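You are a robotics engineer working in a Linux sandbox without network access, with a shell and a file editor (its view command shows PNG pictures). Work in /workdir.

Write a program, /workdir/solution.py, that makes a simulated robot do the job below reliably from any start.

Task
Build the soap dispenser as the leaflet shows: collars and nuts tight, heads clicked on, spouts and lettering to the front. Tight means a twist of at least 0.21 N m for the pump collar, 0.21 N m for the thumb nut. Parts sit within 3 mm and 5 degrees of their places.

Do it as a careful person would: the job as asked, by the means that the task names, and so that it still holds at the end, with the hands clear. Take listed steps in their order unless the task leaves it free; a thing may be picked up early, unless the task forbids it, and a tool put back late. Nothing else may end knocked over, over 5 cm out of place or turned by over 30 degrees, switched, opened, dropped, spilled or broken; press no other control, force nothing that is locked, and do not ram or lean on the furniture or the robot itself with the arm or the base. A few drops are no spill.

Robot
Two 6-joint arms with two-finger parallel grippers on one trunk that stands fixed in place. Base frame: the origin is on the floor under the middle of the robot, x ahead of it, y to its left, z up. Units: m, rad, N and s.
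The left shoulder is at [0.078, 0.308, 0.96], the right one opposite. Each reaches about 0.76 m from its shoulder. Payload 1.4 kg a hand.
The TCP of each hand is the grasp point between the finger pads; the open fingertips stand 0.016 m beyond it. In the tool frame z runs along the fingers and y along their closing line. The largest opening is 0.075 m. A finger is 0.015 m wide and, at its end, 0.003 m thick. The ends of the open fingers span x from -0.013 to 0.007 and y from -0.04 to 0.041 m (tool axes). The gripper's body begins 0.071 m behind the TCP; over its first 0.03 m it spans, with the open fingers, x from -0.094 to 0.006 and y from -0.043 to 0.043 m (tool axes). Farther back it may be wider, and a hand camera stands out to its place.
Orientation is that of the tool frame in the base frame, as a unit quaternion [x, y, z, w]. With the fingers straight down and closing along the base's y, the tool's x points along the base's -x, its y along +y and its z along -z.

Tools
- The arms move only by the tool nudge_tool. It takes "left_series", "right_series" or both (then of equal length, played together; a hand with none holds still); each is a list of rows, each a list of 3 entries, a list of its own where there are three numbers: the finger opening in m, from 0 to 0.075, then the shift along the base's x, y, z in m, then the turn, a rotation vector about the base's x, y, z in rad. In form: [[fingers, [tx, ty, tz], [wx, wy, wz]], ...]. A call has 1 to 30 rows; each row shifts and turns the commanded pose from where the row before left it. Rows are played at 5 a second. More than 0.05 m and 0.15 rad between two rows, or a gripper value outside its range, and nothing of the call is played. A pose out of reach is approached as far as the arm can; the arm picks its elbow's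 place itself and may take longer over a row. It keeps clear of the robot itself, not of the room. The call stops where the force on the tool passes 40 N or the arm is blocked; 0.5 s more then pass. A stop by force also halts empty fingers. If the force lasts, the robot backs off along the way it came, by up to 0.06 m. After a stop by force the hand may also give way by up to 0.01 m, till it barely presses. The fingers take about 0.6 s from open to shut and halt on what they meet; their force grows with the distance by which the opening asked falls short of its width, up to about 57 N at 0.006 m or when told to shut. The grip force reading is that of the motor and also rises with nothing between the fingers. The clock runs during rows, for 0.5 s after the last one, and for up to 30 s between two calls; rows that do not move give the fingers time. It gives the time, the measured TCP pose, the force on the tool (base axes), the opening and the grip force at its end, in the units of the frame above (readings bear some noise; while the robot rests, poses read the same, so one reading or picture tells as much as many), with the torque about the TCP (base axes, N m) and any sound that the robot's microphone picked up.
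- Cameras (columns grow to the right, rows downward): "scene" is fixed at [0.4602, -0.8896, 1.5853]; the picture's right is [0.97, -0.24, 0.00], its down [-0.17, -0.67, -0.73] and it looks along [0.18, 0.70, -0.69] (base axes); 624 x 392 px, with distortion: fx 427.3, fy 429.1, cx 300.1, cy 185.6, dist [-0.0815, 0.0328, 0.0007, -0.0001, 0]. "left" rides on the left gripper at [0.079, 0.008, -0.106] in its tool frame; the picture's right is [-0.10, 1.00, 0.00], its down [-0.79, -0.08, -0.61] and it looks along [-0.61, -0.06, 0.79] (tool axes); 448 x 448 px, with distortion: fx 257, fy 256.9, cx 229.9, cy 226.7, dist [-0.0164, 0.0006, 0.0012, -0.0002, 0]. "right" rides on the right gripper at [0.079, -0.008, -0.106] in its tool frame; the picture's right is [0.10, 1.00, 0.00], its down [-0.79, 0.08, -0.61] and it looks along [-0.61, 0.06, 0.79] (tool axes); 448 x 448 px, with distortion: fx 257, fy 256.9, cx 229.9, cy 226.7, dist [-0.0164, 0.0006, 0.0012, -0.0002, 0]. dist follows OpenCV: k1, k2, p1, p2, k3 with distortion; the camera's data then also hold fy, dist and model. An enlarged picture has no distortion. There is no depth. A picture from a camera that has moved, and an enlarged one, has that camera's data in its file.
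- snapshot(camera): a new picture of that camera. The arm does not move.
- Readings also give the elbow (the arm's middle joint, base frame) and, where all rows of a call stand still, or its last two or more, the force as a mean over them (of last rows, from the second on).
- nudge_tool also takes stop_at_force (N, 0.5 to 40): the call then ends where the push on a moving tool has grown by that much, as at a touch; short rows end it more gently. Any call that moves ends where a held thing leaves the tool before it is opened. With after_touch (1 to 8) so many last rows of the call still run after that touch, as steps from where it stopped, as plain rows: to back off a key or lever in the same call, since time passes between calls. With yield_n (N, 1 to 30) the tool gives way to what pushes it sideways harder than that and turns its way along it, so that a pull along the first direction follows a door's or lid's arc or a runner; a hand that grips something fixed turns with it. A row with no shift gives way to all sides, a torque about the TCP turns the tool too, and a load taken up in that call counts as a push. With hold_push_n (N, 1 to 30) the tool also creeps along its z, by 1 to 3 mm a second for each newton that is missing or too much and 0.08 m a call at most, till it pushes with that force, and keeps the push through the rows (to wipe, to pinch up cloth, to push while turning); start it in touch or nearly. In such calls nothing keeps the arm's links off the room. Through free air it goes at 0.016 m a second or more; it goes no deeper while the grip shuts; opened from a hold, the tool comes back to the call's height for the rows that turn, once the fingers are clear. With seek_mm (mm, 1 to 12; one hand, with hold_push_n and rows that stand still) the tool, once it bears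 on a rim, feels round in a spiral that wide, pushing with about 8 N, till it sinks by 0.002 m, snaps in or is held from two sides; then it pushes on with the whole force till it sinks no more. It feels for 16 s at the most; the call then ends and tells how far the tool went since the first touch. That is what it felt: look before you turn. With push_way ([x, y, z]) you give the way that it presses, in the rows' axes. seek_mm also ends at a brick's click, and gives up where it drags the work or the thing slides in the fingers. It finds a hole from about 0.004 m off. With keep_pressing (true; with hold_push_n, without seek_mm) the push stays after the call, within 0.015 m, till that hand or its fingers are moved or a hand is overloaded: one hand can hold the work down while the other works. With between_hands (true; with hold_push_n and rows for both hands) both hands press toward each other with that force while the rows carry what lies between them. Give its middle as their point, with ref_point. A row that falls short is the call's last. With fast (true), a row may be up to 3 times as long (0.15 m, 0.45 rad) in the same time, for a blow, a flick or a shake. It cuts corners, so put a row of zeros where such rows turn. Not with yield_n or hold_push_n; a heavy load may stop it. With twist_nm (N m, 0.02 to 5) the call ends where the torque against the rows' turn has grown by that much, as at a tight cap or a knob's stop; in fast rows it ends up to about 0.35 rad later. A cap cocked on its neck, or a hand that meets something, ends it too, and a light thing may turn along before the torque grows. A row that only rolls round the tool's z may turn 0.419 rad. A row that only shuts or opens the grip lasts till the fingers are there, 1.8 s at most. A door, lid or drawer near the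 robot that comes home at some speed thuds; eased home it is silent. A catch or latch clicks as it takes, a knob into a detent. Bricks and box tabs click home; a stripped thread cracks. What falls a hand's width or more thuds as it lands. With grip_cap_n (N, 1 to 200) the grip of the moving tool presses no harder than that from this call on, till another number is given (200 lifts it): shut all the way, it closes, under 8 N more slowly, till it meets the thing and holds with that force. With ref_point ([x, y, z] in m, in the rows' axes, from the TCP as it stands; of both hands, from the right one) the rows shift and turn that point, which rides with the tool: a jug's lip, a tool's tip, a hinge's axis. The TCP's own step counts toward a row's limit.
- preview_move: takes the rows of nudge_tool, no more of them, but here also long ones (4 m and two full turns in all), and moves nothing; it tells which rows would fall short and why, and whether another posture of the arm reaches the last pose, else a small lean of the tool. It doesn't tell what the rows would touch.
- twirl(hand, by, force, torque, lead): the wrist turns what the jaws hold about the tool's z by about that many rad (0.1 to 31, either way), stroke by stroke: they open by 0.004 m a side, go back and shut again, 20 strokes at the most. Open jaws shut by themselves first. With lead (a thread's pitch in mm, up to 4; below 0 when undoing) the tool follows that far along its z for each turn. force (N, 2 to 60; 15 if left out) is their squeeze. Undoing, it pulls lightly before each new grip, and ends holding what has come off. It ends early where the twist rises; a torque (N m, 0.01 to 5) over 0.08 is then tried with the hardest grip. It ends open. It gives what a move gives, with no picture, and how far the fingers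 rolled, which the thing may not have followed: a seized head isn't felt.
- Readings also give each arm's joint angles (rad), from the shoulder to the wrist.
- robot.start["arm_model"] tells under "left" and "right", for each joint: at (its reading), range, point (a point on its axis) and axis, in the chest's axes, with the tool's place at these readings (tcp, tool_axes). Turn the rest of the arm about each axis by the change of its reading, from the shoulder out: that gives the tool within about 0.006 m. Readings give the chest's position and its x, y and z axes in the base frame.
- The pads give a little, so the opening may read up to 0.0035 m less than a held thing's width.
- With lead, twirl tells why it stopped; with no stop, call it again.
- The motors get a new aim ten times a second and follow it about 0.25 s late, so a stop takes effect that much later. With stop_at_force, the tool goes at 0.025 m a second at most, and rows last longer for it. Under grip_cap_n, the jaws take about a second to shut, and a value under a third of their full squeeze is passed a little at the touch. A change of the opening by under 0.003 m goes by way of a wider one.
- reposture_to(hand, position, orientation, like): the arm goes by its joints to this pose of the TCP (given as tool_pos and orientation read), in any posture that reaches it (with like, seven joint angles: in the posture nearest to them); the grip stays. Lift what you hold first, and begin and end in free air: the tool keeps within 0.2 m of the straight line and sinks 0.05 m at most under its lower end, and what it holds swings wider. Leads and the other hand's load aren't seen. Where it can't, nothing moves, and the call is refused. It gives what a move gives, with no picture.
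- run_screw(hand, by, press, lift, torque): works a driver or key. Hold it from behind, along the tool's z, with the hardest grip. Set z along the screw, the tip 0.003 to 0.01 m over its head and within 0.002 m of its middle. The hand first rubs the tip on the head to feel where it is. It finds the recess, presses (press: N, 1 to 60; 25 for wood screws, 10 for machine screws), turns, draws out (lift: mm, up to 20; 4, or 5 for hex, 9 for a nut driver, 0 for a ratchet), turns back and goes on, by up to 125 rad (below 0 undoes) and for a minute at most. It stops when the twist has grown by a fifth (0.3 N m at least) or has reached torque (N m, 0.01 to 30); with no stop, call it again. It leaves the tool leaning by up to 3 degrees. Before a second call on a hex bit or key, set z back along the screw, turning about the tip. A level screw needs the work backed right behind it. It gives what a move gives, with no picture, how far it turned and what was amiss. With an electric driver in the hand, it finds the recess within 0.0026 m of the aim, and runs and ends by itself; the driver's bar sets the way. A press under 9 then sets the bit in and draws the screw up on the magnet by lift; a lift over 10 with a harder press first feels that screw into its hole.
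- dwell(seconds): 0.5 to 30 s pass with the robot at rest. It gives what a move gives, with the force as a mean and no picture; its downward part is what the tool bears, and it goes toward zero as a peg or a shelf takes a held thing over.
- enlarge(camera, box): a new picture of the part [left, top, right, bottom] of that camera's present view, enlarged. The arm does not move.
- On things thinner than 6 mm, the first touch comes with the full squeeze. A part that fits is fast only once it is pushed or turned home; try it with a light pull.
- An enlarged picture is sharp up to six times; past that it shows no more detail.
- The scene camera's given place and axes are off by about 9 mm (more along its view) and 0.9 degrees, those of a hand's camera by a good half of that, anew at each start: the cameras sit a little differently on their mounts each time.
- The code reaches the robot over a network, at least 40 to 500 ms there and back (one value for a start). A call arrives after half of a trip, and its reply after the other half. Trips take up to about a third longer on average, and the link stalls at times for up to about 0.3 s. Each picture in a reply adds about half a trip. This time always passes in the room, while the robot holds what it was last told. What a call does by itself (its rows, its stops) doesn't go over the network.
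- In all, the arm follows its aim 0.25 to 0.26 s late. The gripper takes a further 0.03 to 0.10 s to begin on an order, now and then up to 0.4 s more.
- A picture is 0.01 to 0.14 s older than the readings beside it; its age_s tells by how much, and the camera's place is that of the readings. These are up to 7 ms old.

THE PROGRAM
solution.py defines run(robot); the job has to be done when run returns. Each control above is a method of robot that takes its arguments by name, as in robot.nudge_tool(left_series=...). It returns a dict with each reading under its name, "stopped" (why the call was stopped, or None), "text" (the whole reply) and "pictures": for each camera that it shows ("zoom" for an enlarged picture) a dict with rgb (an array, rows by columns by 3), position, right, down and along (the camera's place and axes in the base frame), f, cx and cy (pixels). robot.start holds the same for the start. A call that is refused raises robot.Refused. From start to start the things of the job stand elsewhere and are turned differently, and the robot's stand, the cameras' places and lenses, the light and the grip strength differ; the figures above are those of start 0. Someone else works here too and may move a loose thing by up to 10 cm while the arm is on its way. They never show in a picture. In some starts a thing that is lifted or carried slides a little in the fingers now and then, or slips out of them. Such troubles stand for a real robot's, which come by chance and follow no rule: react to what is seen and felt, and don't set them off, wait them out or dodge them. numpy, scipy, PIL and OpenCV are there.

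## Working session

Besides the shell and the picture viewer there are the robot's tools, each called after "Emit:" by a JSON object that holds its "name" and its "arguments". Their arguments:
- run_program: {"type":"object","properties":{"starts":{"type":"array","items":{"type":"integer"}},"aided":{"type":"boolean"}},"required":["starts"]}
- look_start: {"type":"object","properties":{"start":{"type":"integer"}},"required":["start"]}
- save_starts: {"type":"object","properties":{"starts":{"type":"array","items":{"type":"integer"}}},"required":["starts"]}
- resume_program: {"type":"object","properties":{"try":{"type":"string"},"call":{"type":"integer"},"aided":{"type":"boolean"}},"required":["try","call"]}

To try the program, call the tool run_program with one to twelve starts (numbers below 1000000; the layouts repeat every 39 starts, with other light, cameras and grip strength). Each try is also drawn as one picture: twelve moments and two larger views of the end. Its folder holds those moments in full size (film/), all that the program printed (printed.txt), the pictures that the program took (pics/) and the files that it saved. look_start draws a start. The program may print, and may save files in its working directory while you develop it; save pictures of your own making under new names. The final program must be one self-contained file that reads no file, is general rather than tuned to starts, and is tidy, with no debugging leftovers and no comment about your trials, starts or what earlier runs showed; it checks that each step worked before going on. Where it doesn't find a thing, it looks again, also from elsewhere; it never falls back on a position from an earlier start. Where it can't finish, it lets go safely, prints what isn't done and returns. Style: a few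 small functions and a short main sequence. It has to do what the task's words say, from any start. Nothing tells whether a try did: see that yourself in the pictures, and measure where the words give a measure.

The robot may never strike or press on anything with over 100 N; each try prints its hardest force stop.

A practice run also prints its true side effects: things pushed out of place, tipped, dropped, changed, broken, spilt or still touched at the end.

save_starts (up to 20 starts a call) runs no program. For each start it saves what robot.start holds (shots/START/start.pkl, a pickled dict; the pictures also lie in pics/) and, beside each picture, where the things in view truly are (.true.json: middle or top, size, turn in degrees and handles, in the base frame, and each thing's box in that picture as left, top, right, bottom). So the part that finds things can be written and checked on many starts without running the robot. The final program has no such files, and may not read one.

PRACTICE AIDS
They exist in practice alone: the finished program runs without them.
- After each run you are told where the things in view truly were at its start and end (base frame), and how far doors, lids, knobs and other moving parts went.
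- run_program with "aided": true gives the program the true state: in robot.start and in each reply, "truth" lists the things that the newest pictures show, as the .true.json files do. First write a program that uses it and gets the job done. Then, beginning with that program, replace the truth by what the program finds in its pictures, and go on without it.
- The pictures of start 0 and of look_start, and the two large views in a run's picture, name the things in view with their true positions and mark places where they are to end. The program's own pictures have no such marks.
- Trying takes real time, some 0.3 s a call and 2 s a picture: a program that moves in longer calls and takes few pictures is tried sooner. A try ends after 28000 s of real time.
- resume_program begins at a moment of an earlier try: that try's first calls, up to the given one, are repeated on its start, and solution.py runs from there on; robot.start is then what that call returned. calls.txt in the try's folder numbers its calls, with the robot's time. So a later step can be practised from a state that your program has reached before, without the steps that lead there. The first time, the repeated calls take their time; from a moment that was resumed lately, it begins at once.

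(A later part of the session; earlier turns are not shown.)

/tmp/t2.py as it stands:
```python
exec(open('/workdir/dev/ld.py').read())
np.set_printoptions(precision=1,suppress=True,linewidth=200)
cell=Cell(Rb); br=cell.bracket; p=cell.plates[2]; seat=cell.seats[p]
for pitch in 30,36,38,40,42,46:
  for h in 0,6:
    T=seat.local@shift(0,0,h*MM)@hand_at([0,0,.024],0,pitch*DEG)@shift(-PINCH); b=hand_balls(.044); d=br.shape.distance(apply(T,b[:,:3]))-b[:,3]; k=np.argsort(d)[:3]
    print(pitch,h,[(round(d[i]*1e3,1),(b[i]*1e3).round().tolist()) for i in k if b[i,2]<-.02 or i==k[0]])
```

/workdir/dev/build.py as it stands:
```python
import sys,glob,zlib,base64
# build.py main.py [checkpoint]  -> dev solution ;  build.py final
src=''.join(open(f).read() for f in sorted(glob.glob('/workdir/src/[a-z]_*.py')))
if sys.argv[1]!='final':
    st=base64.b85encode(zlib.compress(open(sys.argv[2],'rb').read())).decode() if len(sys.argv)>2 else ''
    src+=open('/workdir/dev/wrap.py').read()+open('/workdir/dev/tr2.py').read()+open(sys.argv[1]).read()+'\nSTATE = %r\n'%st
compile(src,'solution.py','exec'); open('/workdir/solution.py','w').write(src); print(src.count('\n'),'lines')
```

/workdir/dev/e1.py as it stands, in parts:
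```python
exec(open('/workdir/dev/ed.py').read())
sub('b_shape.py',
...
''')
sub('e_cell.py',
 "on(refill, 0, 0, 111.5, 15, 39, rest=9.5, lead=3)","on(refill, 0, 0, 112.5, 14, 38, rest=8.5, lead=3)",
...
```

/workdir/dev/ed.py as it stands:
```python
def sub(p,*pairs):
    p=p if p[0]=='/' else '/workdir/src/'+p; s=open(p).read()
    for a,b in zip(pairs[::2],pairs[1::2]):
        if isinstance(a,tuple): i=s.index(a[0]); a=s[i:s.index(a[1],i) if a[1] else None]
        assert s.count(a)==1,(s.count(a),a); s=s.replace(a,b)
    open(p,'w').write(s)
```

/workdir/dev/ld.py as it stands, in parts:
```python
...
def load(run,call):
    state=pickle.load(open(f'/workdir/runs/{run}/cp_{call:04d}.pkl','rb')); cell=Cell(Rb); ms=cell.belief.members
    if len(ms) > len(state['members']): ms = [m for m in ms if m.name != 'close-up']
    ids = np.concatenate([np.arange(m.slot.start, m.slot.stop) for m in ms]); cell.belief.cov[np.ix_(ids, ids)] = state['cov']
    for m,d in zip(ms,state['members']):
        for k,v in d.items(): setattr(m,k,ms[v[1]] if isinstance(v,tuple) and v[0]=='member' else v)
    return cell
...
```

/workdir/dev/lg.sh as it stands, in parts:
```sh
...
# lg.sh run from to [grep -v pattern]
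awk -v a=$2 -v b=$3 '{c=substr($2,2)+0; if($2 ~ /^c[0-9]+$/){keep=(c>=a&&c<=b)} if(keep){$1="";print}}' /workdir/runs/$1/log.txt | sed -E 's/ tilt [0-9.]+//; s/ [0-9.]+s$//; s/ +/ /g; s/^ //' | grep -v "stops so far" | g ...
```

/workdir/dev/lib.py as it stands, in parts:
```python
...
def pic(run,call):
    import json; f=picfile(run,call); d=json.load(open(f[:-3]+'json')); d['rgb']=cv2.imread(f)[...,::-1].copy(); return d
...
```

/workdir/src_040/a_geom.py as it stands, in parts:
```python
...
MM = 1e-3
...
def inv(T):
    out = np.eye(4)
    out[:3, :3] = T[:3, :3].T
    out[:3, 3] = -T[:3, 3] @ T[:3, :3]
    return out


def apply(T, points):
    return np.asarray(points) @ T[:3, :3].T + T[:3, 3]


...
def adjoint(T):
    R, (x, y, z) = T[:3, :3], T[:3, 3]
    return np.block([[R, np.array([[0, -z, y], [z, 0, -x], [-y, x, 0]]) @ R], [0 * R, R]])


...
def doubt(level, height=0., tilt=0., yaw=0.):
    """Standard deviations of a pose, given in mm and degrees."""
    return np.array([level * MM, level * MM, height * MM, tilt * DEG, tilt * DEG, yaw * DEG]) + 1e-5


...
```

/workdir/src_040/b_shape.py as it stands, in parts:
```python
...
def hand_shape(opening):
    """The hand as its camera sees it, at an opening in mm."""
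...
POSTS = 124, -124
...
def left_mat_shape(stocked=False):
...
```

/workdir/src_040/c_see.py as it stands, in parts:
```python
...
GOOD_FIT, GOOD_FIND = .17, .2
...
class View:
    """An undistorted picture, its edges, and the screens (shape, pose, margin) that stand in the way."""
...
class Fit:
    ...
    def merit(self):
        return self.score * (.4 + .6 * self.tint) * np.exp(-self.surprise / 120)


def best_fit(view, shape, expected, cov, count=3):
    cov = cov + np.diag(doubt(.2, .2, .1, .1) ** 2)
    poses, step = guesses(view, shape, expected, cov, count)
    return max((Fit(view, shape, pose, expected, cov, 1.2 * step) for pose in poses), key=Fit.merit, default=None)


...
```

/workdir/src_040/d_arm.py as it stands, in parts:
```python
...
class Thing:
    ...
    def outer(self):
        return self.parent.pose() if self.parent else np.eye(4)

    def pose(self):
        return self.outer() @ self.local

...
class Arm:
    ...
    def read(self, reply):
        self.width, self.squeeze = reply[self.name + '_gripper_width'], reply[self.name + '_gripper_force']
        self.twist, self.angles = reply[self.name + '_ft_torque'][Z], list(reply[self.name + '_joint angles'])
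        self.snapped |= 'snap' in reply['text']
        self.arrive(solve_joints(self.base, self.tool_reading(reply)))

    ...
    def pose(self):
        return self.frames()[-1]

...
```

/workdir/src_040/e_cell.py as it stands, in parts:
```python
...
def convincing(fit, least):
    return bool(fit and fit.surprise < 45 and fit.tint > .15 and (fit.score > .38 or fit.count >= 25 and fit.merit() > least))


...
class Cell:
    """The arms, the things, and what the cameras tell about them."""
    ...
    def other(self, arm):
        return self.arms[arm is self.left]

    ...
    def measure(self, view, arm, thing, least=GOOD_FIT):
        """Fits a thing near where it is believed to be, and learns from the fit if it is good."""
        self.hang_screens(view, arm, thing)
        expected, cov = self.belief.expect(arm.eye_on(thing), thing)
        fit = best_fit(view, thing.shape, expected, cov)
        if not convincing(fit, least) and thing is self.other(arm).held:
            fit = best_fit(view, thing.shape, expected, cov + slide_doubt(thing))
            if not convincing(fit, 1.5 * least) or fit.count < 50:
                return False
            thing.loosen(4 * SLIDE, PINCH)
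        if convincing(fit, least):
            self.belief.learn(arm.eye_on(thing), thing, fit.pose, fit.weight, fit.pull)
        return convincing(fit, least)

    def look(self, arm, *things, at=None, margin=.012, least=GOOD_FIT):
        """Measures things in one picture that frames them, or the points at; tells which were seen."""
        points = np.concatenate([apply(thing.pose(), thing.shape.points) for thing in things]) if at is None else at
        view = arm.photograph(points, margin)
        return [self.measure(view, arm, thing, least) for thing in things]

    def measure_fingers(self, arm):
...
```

```bash
cd /workdir; f=runs/040_start60/log.txt; n=$(grep -n "CHECKPOINT nut 1" $f | head -1 | cut -d: -f1); sed -n "$((n+10)),$((n+95))p" $f | sed -E "s/ truth .*//; s/ true .*//; s/ [0-9.]+s$//" | cut -c1-135
```

```text
1867.2 c1193  fit r nut 2 OK sc 0.66 tint 1.00 n 241 sur 0.4 moved (-1.16 0.05 0.79 | 0.21 0.22 0.06) 
1867.2 c1193 enter right 
1871.2 c1195  fit r nut 2 OK sc 0.49 tint 1.00 n 239 sur 0.3 moved (-0.20 -0.10 0.09 | 0.03 0.20 0.04) 
1871.2 c1195 post_observer right 
1876.8 c1197  fit l bracket OK sc 0.41 tint 0.70 n 353 sur 1.3 moved (-2.40 -0.34 -0.10 | -0.04 0.34 -0.15) 
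1876.8 c1197  fit l collar 3 OK sc 0.39 tint 1.00 n 36 sur 0.4 moved (-0.13 0.31 -0.07 | -0.00 -0.06 -0.03) 
1876.8 c1197  fit l lock bar OK sc 0.50 tint 1.00 n 545 sur 2.4 moved (-0.28 -0.53 -0.01 | 0.07 -0.12 0.00) 
1876.8 c1197  fit l nut 2 BAD none moved (0.00 0.00 0.00 | 0.00 0.00 0.00) 
1876.8 c1198  fit r bracket OK sc 0.36 tint 0.97 n 422 sur 21.7 moved (7.29 3.28 4.47 | 0.34 -0.85 0.44) 
1876.8 c1198  fit r collar 3 BAD sc 0.02 tint 0.67 n 58 sur 0.0 moved (0.00 0.00 0.00 | 0.00 0.00 0.00) 
1876.8 c1198  fit r lock bar BAD sc 0.11 tint 0.94 n 429 sur 34.3 moved (0.00 0.00 0.00 | 0.00 0.00 0.00) 
1876.8 c1198  fit r nut 2 OK sc 0.38 tint 1.00 n 73 sur 0.6 moved (-0.04 -0.02 -0.08 | -0.03 0.16 -0.00) 
1876.8 c1198   SEAT nut 2 True (-6.8 1.3 26.3 | -0.2 1.7 0.4) sd [1.4 0.6 1.2] 
1879.9 c1200  fit l bracket OK sc 0.31 tint 1.00 n 38 sur 0.2 moved (0.16 0.14 -0.08 | 0.03 0.01 0.05) 
1879.9 c1200  fit l collar 3 OK sc 0.44 tint 1.00 n 138 sur 2.3 moved (-0.33 -0.09 0.14 | 0.01 -0.03 0.13) 
1879.9 c1200  fit l lock bar OK sc 0.46 tint 1.00 n 452 sur 2.4 moved (-0.06 -0.14 -0.06 | -0.01 0.02 -0.07) 
1879.9 c1200  fit l nut 2 BAD sc 0.47 tint 1.00 n 42 sur 1.1 moved (0.00 0.00 0.00 | 0.00 0.00 0.00) 
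1879.9 c1201  fit r bracket BAD sc 0.04 tint 0.80 n 34 sur 0.6 moved (0.00 0.00 0.00 | 0.00 0.00 0.00) 
1879.9 c1201  fit r collar 3 BAD sc 0.01 tint 1.00 n 42 sur 0.1 moved (0.00 0.00 0.00 | 0.00 0.00 0.00) 
1879.9 c1201  fit r lock bar BAD sc 0.11 tint 0.90 n 315 sur 9.8 moved (0.00 0.00 0.00 | 0.00 0.00 0.00) 
1879.9 c1201  fit r nut 2 OK sc 0.50 tint 1.00 n 185 sur 0.2 moved (-0.03 -0.02 0.05 | 0.03 -0.02 -0.06) 
1879.9 c1201   SEAT nut 2 True (-0.0 0.6 24.3 | -0.1 0.0 -0.1) sd [1.6 0.9 1.3] 
1889.2 c1207   trim 6 (1.36 -0.03 -6.11 | 0.63 -1.14 0.13) -> (0.08 -1.11 -0.54 | 0.68 -0.54 0.06)
1889.2 c1208  fit r bracket BAD sc 0.12 tint 0.90 n 24 sur 0.0 moved (0.00 0.00 0.00 | 0.00 0.00 0.00) 
1889.2 c1208  fit r collar 3 BAD sc 0.07 tint 1.00 n 34 sur 3.6 moved (0.00 0.00 0.00 | 0.00 0.00 0.00) 
1889.2 c1208  fit r lock bar BAD sc 0.19 tint 1.00 n 259 sur 15.5 moved (0.00 0.00 0.00 | 0.00 0.00 0.00) 
1889.2 c1208  fit r nut 2 OK sc 0.47 tint 1.00 n 183 sur 0.2 moved (-0.11 -0.04 0.07 | -0.00 0.03 0.00) 
1889.2 c1208   SEAT nut 2 False (1.0 1.2 19.2 | -0.3 0.2 -0.1) sd [1.8 1.1 1.3] 
1889.2 c1209  fit r bracket OK sc 0.33 tint 0.82 n 477 sur 1.4 moved (2.23 0.77 0.61 | -0.02 -0.04 -0.14) 
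1897.0 c1214   trim 5 (1.37 0.02 -0.44 | 0.58 -0.64 -0.09) -> (0.08 -0.44 -0.62 | 0.98 -0.08 -0.12)
1897.0 c1215  fit r bracket BAD sc 0.09 tint 0.60 n 24 sur 0.4 moved (0.00 0.00 0.00 | 0.00 0.00 0.00) 
1897.0 c1215  fit r collar 3 BAD sc 0.00 tint 0.00 n 40 sur 0.0 moved (0.00 0.00 0.00 | 0.00 0.00 0.00) 
1897.0 c1215  fit r lock bar BAD sc 0.12 tint 1.00 n 280 sur 7.9 moved (0.00 0.00 0.00 | 0.00 0.00 0.00) 
1897.0 c1215  fit r nut 2 OK sc 0.48 tint 1.00 n 182 sur 0.1 moved (-0.02 -0.01 0.01 | 0.00 -0.01 0.02) 
1897.0 c1215   SEAT nut 2 False (1.3 0.2 19.4 | -0.7 -0.3 0.1) sd [1.7 0.9 1.3] 
1897.0 c1216  fit r bracket OK sc 0.30 tint 0.83 n 515 sur 0.4 moved (0.20 1.02 0.09 | -0.00 -0.09 0.16) 
1897.0 c1216   trim 0 (-0.60 0.65 -1.20 | 0.91 -0.18 0.08) 
1900.5 c1218   sink 8.1 4 True 2 moved (-1.59 -0.40 -9.51 | -0.48 0.97 0.03) F [-4.5, -2.4, 1.6] T [0.02, -0.01, -0.03]
1900.5 c1218 push_home 
1906.1 c1223   sink 5.9 2 False 5 moved (0.33 0.43 -0.56 | -0.13 0.06 -0.01) F [-8.3, -3.9, 3.5] T [0.05, -0.05, 0.05]
1906.1 c1224  fit l bracket BAD sc 0.24 tint 1.00 n 12 sur 0.1 moved (0.00 0.00 0.00 | 0.00 0.00 0.00) 
1906.1 c1224  fit l collar 3 OK sc 0.44 tint 1.00 n 134 sur 1.3 moved (-1.12 -1.01 0.19 | -0.02 -0.05 -0.08) 
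1906.1 c1224  fit l lock bar OK sc 0.49 tint 1.00 n 407 sur 1.1 moved (-0.03 -0.22 -0.11 | 0.06 0.00 -0.05) 
1906.1 c1224  fit l nut 2 BAD sc 0.41 tint 1.00 n 38 sur 1.8 moved (0.00 0.00 0.00 | 0.00 0.00 0.00) 
1906.1 c1225  fit r bracket BAD none moved (0.00 0.00 0.00 | 0.00 0.00 0.00) 
1906.1 c1225  fit r collar 3 BAD sc 0.00 tint 0.00 n 44 sur 0.0 moved (0.00 0.00 0.00 | 0.00 0.00 0.00) 
1906.1 c1225  fit r lock bar BAD sc 0.13 tint 1.00 n 215 sur 5.9 moved (0.00 0.00 0.00 | 0.00 0.00 0.00) 
1906.1 c1225  fit r nut 2 OK sc 0.52 tint 1.00 n 178 sur 0.2 moved (-0.01 0.00 0.05 | 0.04 -0.03 -0.03) 
1906.1 c1225   SEAT nut 2 True (1.0 0.6 9.4 | -1.0 1.1 0.0) sd [1.7 1.1 1.4] 
1906.1 c1225 let_go right 
1910.3 c1227    > heard: thud
1910.3 c1227   grip 41.3 -> 41.2 0N
1916.4 c1230  fit r bracket BAD sc 0.00 tint 0.00 n 0 sur 0.0 moved (0.00 0.00 0.00 | 0.00 0.00 0.00) 
1916.4 c1230  fit r collar 3 BAD sc 0.03 tint 1.00 n 31 sur 3.5 moved (0.00 0.00 0.00 | 0.00 0.00 0.00) 
1916.4 c1230  fit r lock bar OK sc 0.44 tint 1.00 n 253 sur 15.1 moved (-5.30 -1.49 -2.58 | -0.08 0.66 -0.30) 
1916.4 c1230  fit r nut 2 BAD sc 0.03 tint 0.00 n 266 sur 7.0 moved (0.00 0.00 0.00 | 0.00 0.00 0.00) 
1916.4 c1230   SEAT nut 2 False (0.0 0.0 9.4 | 0.0 0.0 0.0) sd [0.5 0.5 0.8] 
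1916.4 c1231  fit r nut 2 BAD sc 0.04 tint 0.00 n 374 sur 7.9 moved (0.00 0.00 0.00 | 0.00 0.00 0.00) 
1916.4 c1232  fit r nut 2 BAD sc 0.09 tint 0.00 n 384 sur 5.2 moved (0.00 0.00 0.00 | 0.00 0.00 0.00) 
1916.4 c1232 TROUBLE in push_home the nut 2 is not where it should be
1916.4 c1232 FAILED nut 2 : the nut 2 is not where it should be
1916.4 c1232 recover 
1916.4 c1232 withdraw left 
1919.1 c1233 settle left reposture_to (-0.00 -0.55 -0.57 | -0.01 0.14 0.11)
1920.3 c1234   grip 54.4 -> 54.6 0N
1921.2 c1235 settle left reposture_to (-0.09 -0.95 0.20 | -0.08 -0.00 -0.13)
1921.2 c1235 withdraw right 
1922.1 c1236 settle right reposture_to (-0.03 -0.23 -0.02 | 0.11 -0.04 0.06)
1923.0 c1237   grip 53.2 -> 53.3 0N
1923.9 c1238 settle right reposture_to (-0.00 0.00 0.10 | -0.00 0.00 0.00)
1923.9 c1238 lose nut 2 
1923.9 c1238 check_bracket 
1930.8 c1241  fit l bracket OK sc 0.41 tint 0.92 n 299 sur 2.3 moved (10.22 -3.93 -0.48 | 0.07 0.03 0.38) 
1930.8 c1241 find_again nut 2 
1937.8 c1244  discover r nut 2 none  
1941.0 c1246  discover r nut 2 none  
1945.3 c1248  discover r nut 2 none  
1953.6 c1251  discover l nut 2 none  
1956.8 c1253  discover l nut 2 none  
1961.5 c1255  discover l nut 2 none  
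1961.5 c1255 comb 
1965.4 c1257  discover l nut 2 none  
1971.6 c1260  discover r nut 2 none  
1978.2 c1263  discover l nut 2 none  
1985.3 c1266  discover r nut 2 none  
1991.3 c1269  discover l nut 2 none  
```

```bash
cd /workdir; python3 - <<'E'
import glob,re,collections
tot=collections.Counter(); bad=[]; sur=collections.Counter(); ft=0; nf=0; runs=0; defer=[]
for f in sorted(glob.glob('runs/03[7-9]_*/log.txt')+glob.glob('runs/040_*/log.txt')):
    L=open(f).read().split('\n'); runs+=1
    for i,l in enumerate(L):
        m=re.search(r'c(\d+)  fit .* ([\d.]+)s$',l)
        if m: ft+=float(m.group(2)); nf+=1
        m=re.search(r'SEAT (.*?) (True|False)',l)
        if not m: continue
        name=m.group(1); j=i-1; pics=collections.defaultdict(dict)
        while ' fit ' in L[j]:
            q=re.search(r'c(\d+)  fit (\w) (.*?) (OK|BAD) (none|sc [\d.]+ tint [\d.]+ n \d+ sur ([\d.]+))',L[j]); pics[q.group(1)][q.group(3)]=(q.group(4)=='OK',float(q.group(6) or 0)); j-=1
        both=any(p.get(name,(0,))[0] and sum(v[0] for v in p.values())>1 for p in pics.values())
        nxt=next((x for x in L[i+1:i+8] if ' fit ' not in x and 'SLID' not in x),'')
        last='let_go' in nxt
        tot[last,both]+=1
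        if not both: bad.append((f.split('/')[1],l.split()[1],name,m.group(2),'LAST' if last else ''))
        for c,p in pics.items():
            if len(p)>1:
                first=list(p)[-1]; ok,s=p[first]; sur[ok,s>8,s>12]+=1
                if ok and s>8 and sum(not v[0] and v[1]>0 for v in p.values())>=2: defer.append((f.split('/')[1],c,p))
print(runs,tot,nf/runs,ft/runs,sur)
for b in bad:
    if 'start83' not in b[0]: print(*b)
for d in defer: print(d)
E
```

```text
40 Counter({(False, True): 4991, (True, True): 572, (False, False): 38, (True, False): 1}) 1026.875 105.76249999996305 Counter({(True, False, False): 6356, (False, False, False): 1697, (True, True, False): 349, (True, True, True): 160, (False, True, False): 10, (False, True, True): 4})
037_start21 c467 insert 1 False 
037_start24 c698 collar 1 False 
037_start25 c982 nut 1 False 
037_start25 c983 nut 1 False 
037_start25 c1006 nut 1 False 
037_start25 c1007 nut 1 False 
037_start27 c962 lock bar False 
037_start27 c1106 nut 1 False 
037_start27 c1141 nut 1 False 
037_start27 c1151 nut 1 False 
037_start27 c1152 nut 1 False 
037_start27 c1174 nut 1 False 
037_start81 c1178 nut 1 False 
039_start29 c228 purple plate False 
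039_start29 c236 purple plate False 
039_start38 c1118 nut 1 False 
039_start38 c1156 nut 1 False 
039_start38 c1276 nut 1 False 
039_start38 c1469 nut 2 False 
039_start38 c1489 nut 2 False 
040_start60 c1201 nut 2 True 
040_start60 c1208 nut 2 False 
040_start60 c1215 nut 2 False 
040_start60 c1225 nut 2 True LAST
040_start60 c1230 nut 2 False 
040_start61 c1370 head 1 True 
040_start61 c1378 head 1 False 
040_start68 c1014 nut 1 False 
040_start68 c1309 head 1 False 
040_start68 c1317 head 1 False 
040_start68 c1411 head 2 False 
('037_start24', '691', {'collar 1': (False, 1.2), 'insert 1': (False, 13.7), 'green refill': (True, 9.9)})
('037_start24', '698', {'collar 1': (False, 4.1), 'insert 1': (False, 8.5), 'green refill': (True, 16.1)})
('037_start26', '1248', {'nut 2': (True, 0.2), 'lock bar': (False, 9.0), 'collar 3': (False, 3.2), 'bracket': (True, 10.3)})
('037_start27', '886', {'lock bar': (True, 3.1), 'collar 3': (True, 0.3), 'collar 2': (False, 0.2), 'collar 1': (True, 0.4), 'insert 3': (True, 0.0), 'insert 2': (False, 0.3), 'insert 1': (False, 0.1), 'orange refill': (True, 1.7), 'purple refill': (True, 0.3), 'green refill': (True, 0.3), 'bracket': (True, 12.8)})
('039_start32', '1251', {'nut 2': (True, 0.3), 'lock bar': (False, 17.5), 'collar 3': (False, 2.1), 'bracket': (True, 8.6)})
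('039_start35', '1221', {'nut 2': (True, 0.3), 'lock bar': (False, 11.3), 'collar 3': (False, 1.8), 'bracket': (True, 8.1)})
('039_start36', '1206', {'nut 2': (True, 0.3), 'lock bar': (False, 19.9), 'collar 3': (False, 0.9), 'bracket': (True, 17.4)})
('040_start59', '1450', {'head 3': (True, 4.8), 'collar 3': (False, 0.1), 'insert 3': (False, 0.1), 'bracket': (True, 9.5)})
('040_start65', '1163', {'nut 2': (True, 0.4), 'lock bar': (False, 10.0), 'collar 3': (False, 1.8), 'bracket': (True, 9.1)})
('040_start78', '1262', {'nut 2': (True, 0.1), 'lock bar': (False, 11.9), 'collar 3': (False, 1.7), 'bracket': (True, 11.9)})
```

```bash
cd /workdir; cat dev/ld.py; ls -t dev | head -8; sed -n 1,172p src/a_geom.py | grep -n "def \|class " ; sed -n '/^class Thing/,$p' src/a_geom.py
```

```text
import os; os.environ['SRC']='a-z'
exec(open('/workdir/dev/lib.py').read())
class Rb:
    Refused=KeyError
    start=pickle.load(open('/workdir/shots/0/start.pkl','rb'))
def load(run,call):
    state=pickle.load(open(f'/workdir/runs/{run}/cp_{call:04d}.pkl','rb')); cell=Cell(Rb); ms=cell.belief.members
    if len(ms) > len(state['members']): ms = [m for m in ms if m.name != 'close-up']
    ids = np.concatenate([np.arange(m.slot.start, m.slot.stop) for m in ms]); cell.belief.cov[np.ix_(ids, ids)] = state['cov']
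    for m,d in zip(ms,state['members']):
        for k,v in d.items(): setattr(m,k,ms[v[1]] if isinstance(v,tuple) and v[0]=='member' else v)
    return cell
def moves(run): return {m['n']:m for m in pickle.load(open(f'/workdir/runs/{run}/moves.pkl','rb'))}
t2.py
t.py
v.png
mock2
et.py
m9.py
unj.py
ph.py
27:class Trouble(Exception):
30:    def __init__(self, reason, thing=None):
35:class Lost(Trouble):
36:    def __init__(self, thing):
42:def shift(*p):
48:def turn(axis, angle):
57:def inv(T):
64:def apply(T, points):
68:def unit(v):
72:def exp6(d):
78:def log6(T):
82:def adjoint(T):
87:def gap(A, B):
92:def nudged(T, d):
99:def between(A, B, share):
103:def heading(T):
107:def wrap(angle):
111:def doubt(level, height=0., tilt=0., yaw=0.):
116:def hand_at(point, yaw, pitch):
134:def joint_frames(base, q):
142:def joint_twists(frames, about):
148:def gravity_torques(frames):
153:def within_limits(q):
158:def solve_joints(base, T):
```

```bash
cd /workdir; cat dev/t2.py; echo ------; cat dev/t.py; echo -----; sed -n 1,110p src/d_arm.py
```

```text
import re,glob,collections,numpy as np
D=collections.defaultdict(list)
for f in glob.glob('runs/039_*/log.txt')+glob.glob('runs/040_*/log.txt'):
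    held=None
    for l in open(f):
        if m:=re.search(r' pick (\w)\w+ (.*?)\s*$',l): cand=m[1],m[2]
        if re.search(r' enter \w+',l) and 'TROUBLE' not in l: held=cand
        if 'let_go' in l or 'TROUBLE' in l: held=None
        if (m:=re.search(r'fit (\w) (.*?) OK sc (\S+) tint (\S+) n (\d+)',l)) and (m[1],m[2])==held: D[re.sub(r' \d','',m[2])].append(float(m[4]))
for k,v in D.items(): print(k,len(v),np.percentile(v,[0,.5,2,10]).round(2))
------
exec(open('/workdir/dev/ld.py').read())
from PIL import Image
cell=Cell(Rb); SH={m.name:m.shape for m in cell.things}; SH['left mat']=left_mat_shape()
def vw(run,f,a):
    g=np.array(Image.open(f"runs/{run}/pics/000_{a}.png").convert('RGB'))[370:440,160:300].mean((0,1))
    view=View(pic(run,f['pic']),g.mean()/g); view.screens=[(SH[a],b,c) for a,b,c in f['screens'][:-2] if a in SH]+[(hand_shape(round(f['widths'][1]/MM)),)+f['screens'][-1][1:]]; return view
run='040_start83'; F=pickle.load(open(f'runs/{run}/fits.pkl','rb'))
for n in 288,337,381,426,468,524,565,611:
    f=[f for f in F if f['pic']==n][0]; view=vw(run,f,'left')
    expected,cov=f['exp'],f['cov']; sh=SH[f['name']]
    near,far=Fit(view,sh,expected,expected,cov,2),best_fit(view,sh,expected,cov)
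    print(n,'near %.3f %.2f'%(near.merit(),near.tint),fmt(inv(expected)@near.pose),'far %.3f %.2f'%(far.merit(),far.tint),fmt(inv(expected)@far.pose))
run='040_start60'; F=pickle.load(open(f'runs/{run}/fits.pkl','rb'))
for n in 1198,1209:
    f=[f for f in F if f['pic']==n][0]; view=vw(run,f,'right')
    fit=best_fit(view,SH['bracket'],f['exp'],f['cov']); print(n,'bracket',fit.merit(),fit.count)
    T=[b for a,b,c in f['screens'] if a=='lock bar'][0]; A=adjoint(inv(T)@f['exp']); view.screens=[s for s in view.screens if s[0] is not SH['lock bar']]
    fit=best_fit(view,SH['lock bar'],T,A@f['cov']@A.T); print('bar',fit.merit(),fit.count,fit.surprise,fmt(inv(T)@fit.pose))
-----


# ---------------------------------------------------------------- what is believed about poses

class Belief:
    """A Kalman filter over the errors of all its members: arms, cameras and things."""

    def __init__(self):
        self.cov, self.members = np.zeros((0, 0)), []

    def join(self, member, size):
        member.belief, member.slot = self, slice(len(self.cov), len(self.cov) + size)
        self.cov = np.pad(self.cov, (0, size))
        self.members.append(member)

    def fade(self, slot, keep, spread):
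        """Scales down what is known of some errors and adds fresh doubt to them."""
        keep = keep * np.ones(len(spread))
        self.cov[slot] *= keep[:, None]
        self.cov[:, slot] *= keep
        self.cov[slot, slot] += np.diag(np.square(spread))

    def relation(self, viewer, thing):
        """The pose of a thing in the viewer's frame, and how it changes with the errors."""
        pose = thing.pose()
        return inv(viewer.pose()) @ pose, adjoint(inv(pose)) @ (thing.twists() - viewer.twists())

    def expect(self, viewer, thing):
        pose, J = self.relation(viewer, thing)
        return pose, J @ self.cov @ J.T

    def learn(self, viewer, thing, seen, weight, pull=0):
        total = np.zeros(len(self.cov))
        for _ in range(3):
            pose, J = self.relation(viewer, thing)
            gain = self.cov @ J.T @ np.linalg.inv(np.eye(6) + weight @ J @ self.cov @ J.T)
            step = gain @ (weight @ (log6(inv(pose) @ seen) + J @ total) + pull) - total
            total += step
            for member in self.members:
                member.correct(step[member.slot])
        self.cov -= gain @ weight @ J @ self.cov
        self.cov = (self.cov + self.cov.T) / 2


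class Thing:
    """Something with a pose in the frame of its parent: the room (None), an arm or another thing."""

    def __init__(self, belief, name, shape=None):
        self.name, self.shape, self.parent, self.local = name, shape, None, None
        belief.join(self, 6)

    def put(self, parent, local, spread, pivot=None):
        self.parent, self.local = parent, local
        self.belief.fade(self.slot, 0, 0 * spread)
        self.loosen(spread, pivot)

    def loosen(self, spread, pivot=None):
        """Adds doubt, in the parent's axes and about the thing's origin or a pivot."""
        lever = adjoint(np.eye(4) if pivot is None else shift(pivot - self.local[:3, 3]))
        self.belief.cov[self.slot, self.slot] += lever * spread ** 2 @ lever.T

    def sway(self, twist):
        """Adds doubt along one shift and turn."""
        self.belief.cov[self.slot, self.slot] += np.outer(twist, twist)

    def forget(self):
        self.parent, self.local = None, None

    def placed(self):
        return self.local is not None and (not isinstance(self.parent, Thing) or self.parent.placed())

    def outer(self):
        return self.parent.pose() if self.parent else np.eye(4)

    def pose(self):
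        return self.outer() @ self.local

    def twists(self):
        J = self.parent.twists() if self.parent else np.zeros((6, len(self.belief.cov)))
        J[:, self.slot] = adjoint(self.outer() @ shift(self.local[:3, 3]))
        return J

    def correct(self, step):
        if self.local is not None:
            self.local = nudged(self.local, step)


# ---------------------------------------------------------------- one arm

FRICTION = np.array([[7.5, 3, 4.5, 12.5, 14, 13.5], [0, 2.5, 2.5, 7, 0, 0]]) * 1e-3     # rad, and rad per N m of load
SAG, SAG_GAIN = np.array([0, -4, -1, 0, 0, 0]) * 1e-3, np.array([0, .15, .15, .12, .15, 0])     # command less reading at rest
STIFFNESS = np.array([80, 80, 80, 10, 10, 10])           # N m per rad
# A joint's error is an offset, a sag under gravity, a backlash and a drift that changes as the arm moves.
ERRORS = np.array([[0] * 6, [0, 1, 3, 7, 7, 0], [-3, -1, 0, 0, -2, -3], [0] * 6]) * 1e-3
ERROR_SPREAD = np.array([[35] * 6, [0, 1, 2, 5, 5, 0], [1.5, 1, 1, 1, 2, 2], [1.5, 1.5, 2, 4, 4, 4]]) * 1e-3


class Arm:
    def __init__(self, robot, belief, name):
        self.robot, self.name, self.side = robot, name, 1 if name == 'left' else -1
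        self.base, self.lens = np.array([.06, .3 * self.side, .96]), robot.start['pictures'][name]
        gripper_grey = self.lens['rgb'][370:440, 160:300].mean((0, 1))
        self.balance = gripper_grey.mean() / gripper_grey
        belief.join(self, ERRORS.size)
        belief.fade(self.slot, 0, ERROR_SPREAD.ravel())
        self.errors, self.way, self.sag, self.snapped = ERRORS.copy(), np.zeros(6), SAG, False
        self.held = self.source = self.first_hold = None     # what it holds, where from, and how that sat at first
        self.opening, self.command, self.wall = WIDEST, self.tool_reading(robot.start), np.inf
        self.q = solve_joints(self.base, self.command)
        self.read(robot.start)
```

```bash
cd /workdir; cat > dev/t3.py <<'E'
import sys
exec(open('/workdir/dev/ld.py').read())
import re,glob
from PIL import Image
cell=Cell(Rb); SH={m.name:m.shape for m in cell.things}; SH['left mat']=left_mat_shape()
def vw(run,f,a):
    g=np.array(Image.open(f"runs/{run}/pics/000_{a}.png").convert('RGB'))[370:440,160:300].mean((0,1))
    view=View(pic(run,f['pic']),g.mean()/g); view.screens=[(SH[a],b,c) for a,b,c in f['screens'][:-2] if a in SH]+[(hand_shape(round(f['widths'][1]/MM)),)+f['screens'][-1][1:]]; return view
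ends=np.outer(POSTS,[0,MM,0]); N=0
runs=sorted(glob.glob('runs/039_*')+glob.glob('runs/040_*'))[int(sys.argv[1])::2]
for run in runs:
    run=run[5:]; F=pickle.load(open(f'runs/{run}/fits.pkl','rb')); log=open(f'runs/{run}/log.txt').read()
    for k,f in enumerate(F):
        if f['name']!='bracket' or F[k-1]['pic']==f['pic']: continue
        T=[b for a,b,c in f['screens'] if a=='lock bar']
        if not T or np.linalg.norm((inv(f['exp'])@T[0])[:3,3]-[0,0,.1138])>.003: continue
        T=T[0]; A=adjoint(inv(T)@f['exp']); cov=A@f['cov']@A.T
        if np.sqrt(np.trace(cov[:3,:3]))<.0022: continue
        others=[g['name'] for g in F if g['pic']==f['pic']]
        a={'l':'left','r':'right'}[re.search(r'c%d  fit (\w) bracket'%f['pic'],log)[1]]
        view=vw(run,f,a); sb=view.screens; sr=[s for s in sb if s[0] is not SH['lock bar']]+[(SH['bracket'],f['exp'],0)]
        fb=best_fit(view,SH['bracket'],f['exp'],f['cov']); view.screens=sr; fr=best_fit(view,SH['lock bar'],T,cov+np.diag(doubt(.3,.3,.3,.3)**2)); N+=1
        if not convincing(fb,GOOD_FIT) or not convincing(fr,GOOD_FIT):
            if convincing(fb,GOOD_FIT): print(run,f['pic'],others[-1],'bar unseen',fr and (round(fr.merit(),2),fr.count))
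            continue
        L=inv(f['exp'])@T; d=np.linalg.norm(apply(fb.pose@L,ends)-apply(fr.pose,ends),axis=1).min()
        if d>.003:
            small=np.diag(doubt(.4,.4,.3,.3)**2)
            post=lambda c,w:np.linalg.inv(np.linalg.inv(c+small/10)+w)
            r2=best_fit(view,SH['lock bar'],fb.pose@L,A@post(f['cov'],fb.weight)@A.T+small); view.screens=sb; B=np.linalg.inv(A)
            b2=best_fit(view,SH['bracket'],fr.pose@inv(L),B@(post(cov,fr.weight)+small)@B.T)
            t=lambda x:'%.2f/%d/%.0f'%(x.merit(),x.count,x.surprise) if x else 'none'
            print(run,f['pic'],a[0],others[-1],'d %.1f'%(d/MM),'bracket',t(fb),'then bar',t(r2),'| bar',t(fr),'then bracket',t(b2))
print(N)
E
(timeout 200 python3 dev/t3.py 0 > /tmp/a0 2>&1 & timeout 200 python3 dev/t3.py 1 > /tmp/a1 2>&1; wait); cat /tmp/a0 /tmp/a1 | cut -c1-150 | head -80
```

```text
039_start106 1267 r nut 2 d 5.4 bracket 0.40/408/9 then bar 0.16/345/7 | bar 0.47/435/2 then bracket 0.34/546/1
039_start32 1251 r nut 2 d 5.0 bracket 0.36/400/9 then bar 0.16/414/8 | bar 0.46/411/1 then bracket 0.33/491/5
039_start34 1351 r nut 2 d 4.4 bracket 0.34/31/3 then bar 0.24/258/18 | bar 0.41/264/1 then bracket none
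039_start36 1206 r nut 2 d 6.7 bracket 0.35/396/17 then bar 0.17/376/9 | bar 0.45/414/3 then bracket 0.31/525/2
040_start59 1450 l head 3 d 5.4 bracket 0.43/279/9 then bar 0.12/457/20 | bar 0.45/423/3 then bracket 0.39/343/1
040_start61 1334 r nut 2 d 3.5 bracket 0.25/77/6 then bar 0.43/226/26 | bar 0.53/228/1 then bracket 0.19/75/0
040_start61 1360 l bracket d 12.5 bracket 0.37/268/4 then bar 0.13/464/66 | bar 0.47/469/1 then bracket 0.32/460/1
040_start61 1577 l head 3 d 5.2 bracket 0.44/276/3 then bar 0.12/460/10 | bar 0.49/418/2 then bracket 0.36/345/1
040_start61 1578 r head 3 d 5.0 bracket 0.38/373/8 then bar 0.23/502/4 | bar 0.44/513/2 then bracket 0.37/475/1
040_start79 1191 r nut 2 d 5.7 bracket 0.39/371/11 then bar 0.21/391/3 | bar 0.52/425/1 then bracket 0.39/407/1
495
039_start33 1412 r nut 2 d 4.8 bracket 0.33/443/9 then bar 0.16/362/9 | bar 0.45/436/3 then bracket 0.30/437/6
039_start35 1221 r nut 2 d 5.7 bracket 0.41/389/8 then bar 0.15/385/5 | bar 0.45/410/1 then bracket 0.32/498/1
039_start37 1250 r nut 2 d 5.4 bracket 0.41/395/6 then bar 0.21/418/11 | bar 0.46/441/2 then bracket 0.35/504/3
040_start60 1050 nut 1 bar unseen (np.float64(0.13), 635)
040_start60 1198 r nut 2 d 7.9 bracket 0.30/422/22 then bar 0.10/415/22 | bar 0.37/436/1 then bracket 0.28/544/1
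040_start60 1209 r bracket d 7.9 bracket 0.29/477/1 then bar 0.09/445/14 | bar 0.39/475/9 then bracket 0.29/668/1
040_start60 1216 r bracket d 7.7 bracket 0.27/515/0 then bar 0.09/448/12 | bar 0.34/470/18 then bracket 0.29/646/1
040_start60 1241 l bracket d 10.9 bracket 0.38/299/2 then bar 0.16/407/40 | bar 0.53/485/1 then bracket 0.37/418/1
040_start60 1699 l bracket d 9.6 bracket 0.37/337/2 then bar 0.17/502/48 | bar 0.52/494/0 then bracket 0.36/407/1
040_start62 1216 nut 1 bar unseen (np.float64(0.16), 630)
040_start65 1163 r nut 2 d 5.4 bracket 0.41/382/9 then bar 0.15/387/5 | bar 0.42/407/4 then bracket 0.33/494/8
040_start65 1485 l head 3 d 5.3 bracket 0.43/279/3 then bar 0.09/485/9 | bar 0.40/456/2 then bracket 0.35/344/1
040_start68 1008 nut 1 bar unseen (np.float64(0.13), 590)
040_start68 1300 l bracket d 12.2 bracket 0.40/361/2 then bar 0.06/438/35 | bar 0.46/500/1 then bracket 0.35/473/0
040_start68 1305 l head 1 d 9.9 bracket 0.22/491/1 then bar 0.08/325/3 | bar 0.28/335/19 then bracket 0.25/536/3
040_start68 1310 l bracket d 6.1 bracket 0.23/515/0 then bar 0.08/373/2 | bar 0.22/356/16 then bracket 0.25/588/18
040_start68 1318 bracket bar unseen (np.float64(0.1), 998)
040_start78 1262 r nut 2 d 5.4 bracket 0.37/408/12 then bar 0.15/361/6 | bar 0.47/421/2 then bracket 0.36/478/3
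353
```

```bash
cd /workdir; python3 - <<'E'
import glob,re,collections
N=0
for f in sorted(glob.glob('runs/03[7-9]_*/log.txt')+glob.glob('runs/040_*/log.txt')):
    pics=collections.defaultdict(list)
    for l in open(f):
        if 'CHECKPOINT lock bar' in l: break
        q=re.search(r'c(\d+)  fit (\w) (.*?) (OK|BAD) sc ([\d.]+) tint ([\d.]+) n (\d+) sur ([\d.]+) moved \((\S+) (\S+) (\S+)',l)
        if q: pics[q[1]].append((q[3],q[4],float(q[5]),int(q[7]),float(q[8]),q[9],q[10],q[11],q[2]))
    for c,p in pics.items():
        if len(p)>2 and p[0][0]=='bracket' and p[0][1]=='OK':
            N+=1
            odd=[x for x in p[1:-1] if x[3]>80 and (x[1]=='BAD' or x[4]>14) and 'insert' not in x[0]]
            if odd: print(f.split('/')[1],c,p[-1][0],p[0][2:],[x[:5] for x in odd])
print(N)
E
```

```text
037_start23 358 orange refill (0.48, 141, 1.5, '0.56', '-0.61', '0.36', 'l') [('purple plate', 'BAD', 0.46, 88, 0.3)]
037_start25 306 purple refill (0.33, 708, 2.4, '-0.04', '0.44', '0.23', 'r') [('orange refill', 'OK', 0.51, 269, 25.1)]
037_start25 334 purple refill (0.37, 752, 0.9, '0.29', '0.47', '0.01', 'r') [('orange refill', 'OK', 0.53, 261, 19.2)]
037_start27 381 purple refill (0.55, 345, 6.2, '0.12', '0.13', '0.31', 'r') [('orange refill', 'OK', 0.54, 296, 22.6)]
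037_start27 384 purple refill (0.59, 311, 5.6, '-0.75', '0.27', '0.19', 'r') [('orange refill', 'OK', 0.53, 303, 18.8)]
037_start27 386 purple refill (0.58, 309, 3.5, '-0.43', '0.23', '0.15', 'r') [('orange refill', 'OK', 0.52, 302, 16.4)]
037_start27 389 purple refill (0.54, 317, 3.4, '0.06', '0.18', '0.14', 'r') [('orange refill', 'OK', 0.53, 300, 14.3)]
037_start27 402 purple refill (0.51, 246, 0.6, '0.10', '0.15', '0.13', 'r') [('orange refill', 'OK', 0.44, 335, 20.3)]
037_start57 369 green refill (0.41, 519, 3.6, '0.08', '0.97', '-0.60', 'l') [('purple refill', 'OK', 0.28, 88, 17.2)]
037_start81 333 purple refill (0.41, 670, 0.9, '0.28', '-0.21', '-0.14', 'l') [('green plate', 'BAD', 0.39, 88, 0.1)]
037_start81 337 purple refill (0.48, 310, 3.6, '0.41', '0.00', '0.09', 'r') [('orange refill', 'OK', 0.56, 299, 18.9)]
037_start81 351 purple refill (0.44, 643, 1.0, '0.13', '0.81', '-0.13', 'l') [('green plate', 'BAD', 0.38, 90, 0.1)]
037_start81 352 purple refill (0.41, 219, 2.5, '-0.38', '0.55', '0.09', 'r') [('orange refill', 'OK', 0.49, 340, 17.6)]
037_start81 995 lock bar (0.41, 647, 1.5, '0.07', '0.19', '-0.03', 'r') [('orange refill', 'OK', 0.43, 99, 15.3)]
037_start81 1022 lock bar (0.45, 268, 2.8, '-1.38', '0.34', '-0.24', 'l') [('collar 2', 'OK', 0.37, 104, 20.5)]
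039_start30 336 orange refill (0.39, 549, 2.8, '0.08', '0.20', '-0.44', 'r') [('orange plate', 'BAD', 0.34, 95, 0.5)]
039_start32 250 purple plate (0.48, 327, 4.3, '-0.05', '0.99', '0.19', 'r') [('orange plate', 'BAD', 0.54, 199, 1.2)]
039_start35 304 orange refill (0.43, 158, 4.6, '1.27', '0.48', '-0.16', 'l') [('purple plate', 'BAD', 0.5, 83, 1.6)]
039_start35 365 purple refill (0.41, 290, 1.6, '-0.09', '-0.17', '0.03', 'r') [('orange refill', 'OK', 0.57, 203, 18.6)]
039_start35 368 purple refill (0.5, 313, 2.0, '0.12', '-0.43', '0.00', 'r') [('orange refill', 'OK', 0.52, 287, 32.7)]
039_start35 371 purple refill (0.51, 312, 3.5, '-0.21', '0.23', '0.26', 'r') [('orange refill', 'OK', 0.52, 308, 22.6)]
039_start35 375 purple refill (0.51, 317, 1.3, '0.05', '0.08', '0.15', 'r') [('orange refill', 'OK', 0.51, 300, 21.3)]
039_start35 387 purple refill (0.44, 216, 1.9, '0.66', '1.11', '0.49', 'r') [('orange refill', 'OK', 0.44, 351, 28.0)]
039_start35 392 purple refill (0.52, 1188, 2.8, '0.62', '-0.89', '-0.07', 'r') [('orange refill', 'OK', 0.54, 236, 18.9)]
039_start36 361 purple refill (0.35, 773, 1.8, '0.45', '-0.04', '0.09', 'l') [('green plate', 'BAD', 0.5, 103, 0.4)]
039_start36 378 purple refill (0.34, 740, 0.3, '0.12', '0.35', '0.05', 'l') [('green plate', 'BAD', 0.5, 100, 0.3)]
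039_start36 1019 lock bar (0.4, 242, 0.1, '0.31', '-0.05', '0.05', 'l') [('collar 1', 'OK', 0.26, 239, 30.2)]
039_start37 318 orange refill (0.53, 30, 1.6, '-1.23', '0.01', '-0.53', 'l') [('orange plate', 'BAD', 0.55, 132, 3.5)]
039_start38 1035 lock bar (0.45, 524, 2.1, '-0.30', '0.10', '-0.02', 'r') [('orange refill', 'OK', 0.6, 92, 18.5)]
039_start38 1045 lock bar (0.45, 479, 1.6, '-0.06', '-0.03', '-0.06', 'r') [('orange refill', 'OK', 0.61, 93, 17.8)]
040_start61 309 orange refill (0.39, 116, 3.8, '0.66', '1.10', '-0.15', 'l') [('purple plate', 'BAD', 0.38, 89, 2.1)]
040_start62 384 orange refill (0.47, 124, 0.2, '0.05', '0.21', '0.01', 'l') [('purple plate', 'BAD', 0.48, 83, 2.5)]
040_start62 407 purple refill (0.4, 333, 2.9, '0.67', '-0.00', '0.60', 'l') [('purple plate', 'OK', 0.48, 192, 14.6)]
040_start62 420 purple refill (0.4, 346, 7.9, '0.41', '-1.45', '0.88', 'l') [('purple plate', 'OK', 0.5, 199, 16.6)]
040_start64 313 purple refill (0.37, 717, 2.5, '0.08', '0.39', '0.10', 'r') [('orange refill', 'OK', 0.52, 268, 25.5)]
040_start64 332 purple refill (0.42, 759, 1.2, '0.44', '0.52', '-0.11', 'r') [('orange refill', 'OK', 0.54, 266, 20.9)]
040_start68 391 green refill (0.42, 319, 0.7, '-0.55', '0.28', '-0.19', 'l') [('green plate', 'OK', 0.32, 97, 19.9)]
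040_start68 393 green refill (0.39, 288, 1.7, '-0.54', '0.36', '0.25', 'r') [('green plate', 'OK', 0.23, 127, 17.9)]
040_start68 394 green refill (0.37, 447, 6.7, '0.75', '1.50', '-0.13', 'l') [('green plate', 'BAD', 0.18, 178, 9.2)]
040_start68 400 green refill (0.41, 420, 3.8, '-0.39', '-0.72', '-0.35', 'l') [('green plate', 'OK', 0.31, 182, 21.1)]
040_start68 423 green refill (0.39, 470, 1.5, '0.55', '1.08', '-0.15', 'l') [('green plate', 'OK', 0.34, 177, 17.2)]
040_start72 360 orange refill (0.38, 137, 4.4, '2.45', '0.82', '0.41', 'l') [('orange plate', 'OK', 0.56, 134, 14.3)]
040_start72 374 purple refill (0.39, 221, 1.1, '0.22', '0.18', '0.16', 'r') [('purple plate', 'OK', 0.29, 142, 38.3)]
040_start72 389 purple refill (0.38, 231, 2.4, '0.37', '0.76', '0.37', 'r') [('purple plate', 'OK', 0.31, 141, 18.8)]
040_start79 356 orange refill (0.47, 155, 1.1, '0.30', '0.27', '-0.11', 'l') [('purple plate', 'BAD', 0.54, 93, 1.8)]
2568
```

```bash
cd /workdir; python3 - <<'E'
exec(open('/workdir/dev/ed.py').read())
sub('e_cell.py',
'''        fit = best_fit(view, thing.shape, expected, cov)
        if not convincing(fit, least) and thing is self.other(arm).held:
''','''        fit = best_fit(view, thing.shape, expected, cov)
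        if thing is arm.held and fit and fit.surprise < 2:
            least *= .75     # a part that is deep in its seat shows faintly
        if not convincing(fit, least) and thing is self.other(arm).held:
''',
'''        """Measures things in one picture that frames them, or the points at; tells which were seen."""
''','''        """Measures things in one picture that frames them, or the points at; tells which were seen.

        The edges of the filled bracket are easily mixed up, so its lock bar is measured ahead of it.
        """
''',
'''        return [self.measure(view, arm, thing, least) for thing in things]
''','''        ahead = [self.bar] * (self.bracket in things and self.bar.parent is self.bracket)
        seen = {thing: self.measure(view, arm, thing, least) for thing in dict.fromkeys([*ahead, *things])}
        return [seen[thing] for thing in things]
''')
E
python3 dev/build.py final; grep -n "#" solution.py | grep -v "# -----" | cut -c1-150; grep -n "print\|open(\|pickle\|truth" solution.py; python3 - <<'E'
import re,ast
s=open('/workdir/solution.py').read(); t=ast.parse(s)
names=[n.name for n in ast.walk(t) if isinstance(n,(ast.FunctionDef,ast.ClassDef))]+[x.id for n in t.body if isinstance(n,ast.Assign) for x in ast.walk(n.targets[0]) if isinstance(x,ast.Name)]
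print('unused',[n for n in names if len(re.findall(r'\b%s\b'%n,s))<2 and not n.startswith('__')])
E
head -27 solution.py
```

```text
2349 lines
23:LIFT = .022     # how far a thing is raised off the table before it is carried
24:WALL = 1.03     # to the left of the pump rack
289:# play widens the miss that a grip allows; spin is how far the thing may turn about its axis as it is lifted
293:PINCH = np.array([-1, 0, 9]) * MM     # the spot on the pads that meets a part
458:# hue and its tolerance in degrees, least and most saturation
830:FRICTION = np.array([[7.5, 3, 4.5, 12.5, 14, 13.5], [0, 2.5, 2.5, 7, 0, 0]]) * 1e-3     # rad, and rad per N m of load
831:SAG, SAG_GAIN = np.array([0, -4, -1, 0, 0, 0]) * 1e-3, np.array([0, .15, .15, .12, .15, 0])     # command less reading at rest
832:STIFFNESS = np.array([80, 80, 80, 10, 10, 10])           # N m per rad
833:# A joint's error is an offset, a sag under gravity, a backlash and a drift that changes as the arm moves.
847:        self.held = self.source = self.first_hold = None     # what it holds, where from, and how that sat at first
1139:        self.keep_out = Shape().lathe((240, 0), (240, 165))     # where a bracket that is lost may stand
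1184:            least *= .75     # a part that is deep in its seat shows faintly
1647:NECK_RIM = .012     # a collar that is off centre lands on the bottle's neck so high over its seat
1648:EMPTY = .0012     # the opening of fingers that have shut on nothing
1946:LIGHT_GRIP = 10     # N; it slips before a thread can suffer
1947:TIGHT = .4          # N m beyond the joints' friction
2038:TRAIL = .26     # a bracket dragged by one post trails like a cart with wheels this far behind it
2348:        print(f'Stopped, as {trouble}. Not done:', ', '.join(part.name for part in parts))
unused ['run', 'SQUARE']
"""Builds the soap dispenser with two soft, loosely calibrated arms.

The hand cameras fit edge models of the parts.  One Kalman filter turns these fits into the places of
all things and the errors of the arms, so each part is steered home by what is seen next to it.
Every part has its origin under its middle, z up and its front towards -x.
"""
import collections
import contextlib
import copy
import functools
import itertools

import cv2
import numpy as np
from scipy.spatial import ConvexHull, KDTree
from scipy.spatial.transform import Rotation

MM = 1e-3
DEG = np.pi / 180
X, Y, Z = range(3)
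UP = np.array([0., 0., 1.])
TABLE, MAT = .75, .008
LIFT = .022     # how far a thing is raised off the table before it is carried
WALL = 1.03     # to the left of the pump rack


class Trouble(Exception):
```

```bash
cd /workdir; timeout 100 python3 dev/mock.py 2 2>&1 | tail -8
```

```text
  File "solution.py", line 936, in send
  File "/workdir/dev/mock.py", line 40, in nudge_tool
    if a.held and w>a.w: s.drop(a.held[0]); a.held=None
                         ~~~~~~^^^^^^^^^^^
  File "/workdir/dev/mock.py", line 56, in drop
    say('MOCK released',th[0],fmt(inv(s.things[2][2])@th[2]),'world',fmt(th[2]))
    ^^^
NameError: name 'say' is not defined. Did you mean: 'lay'?
```

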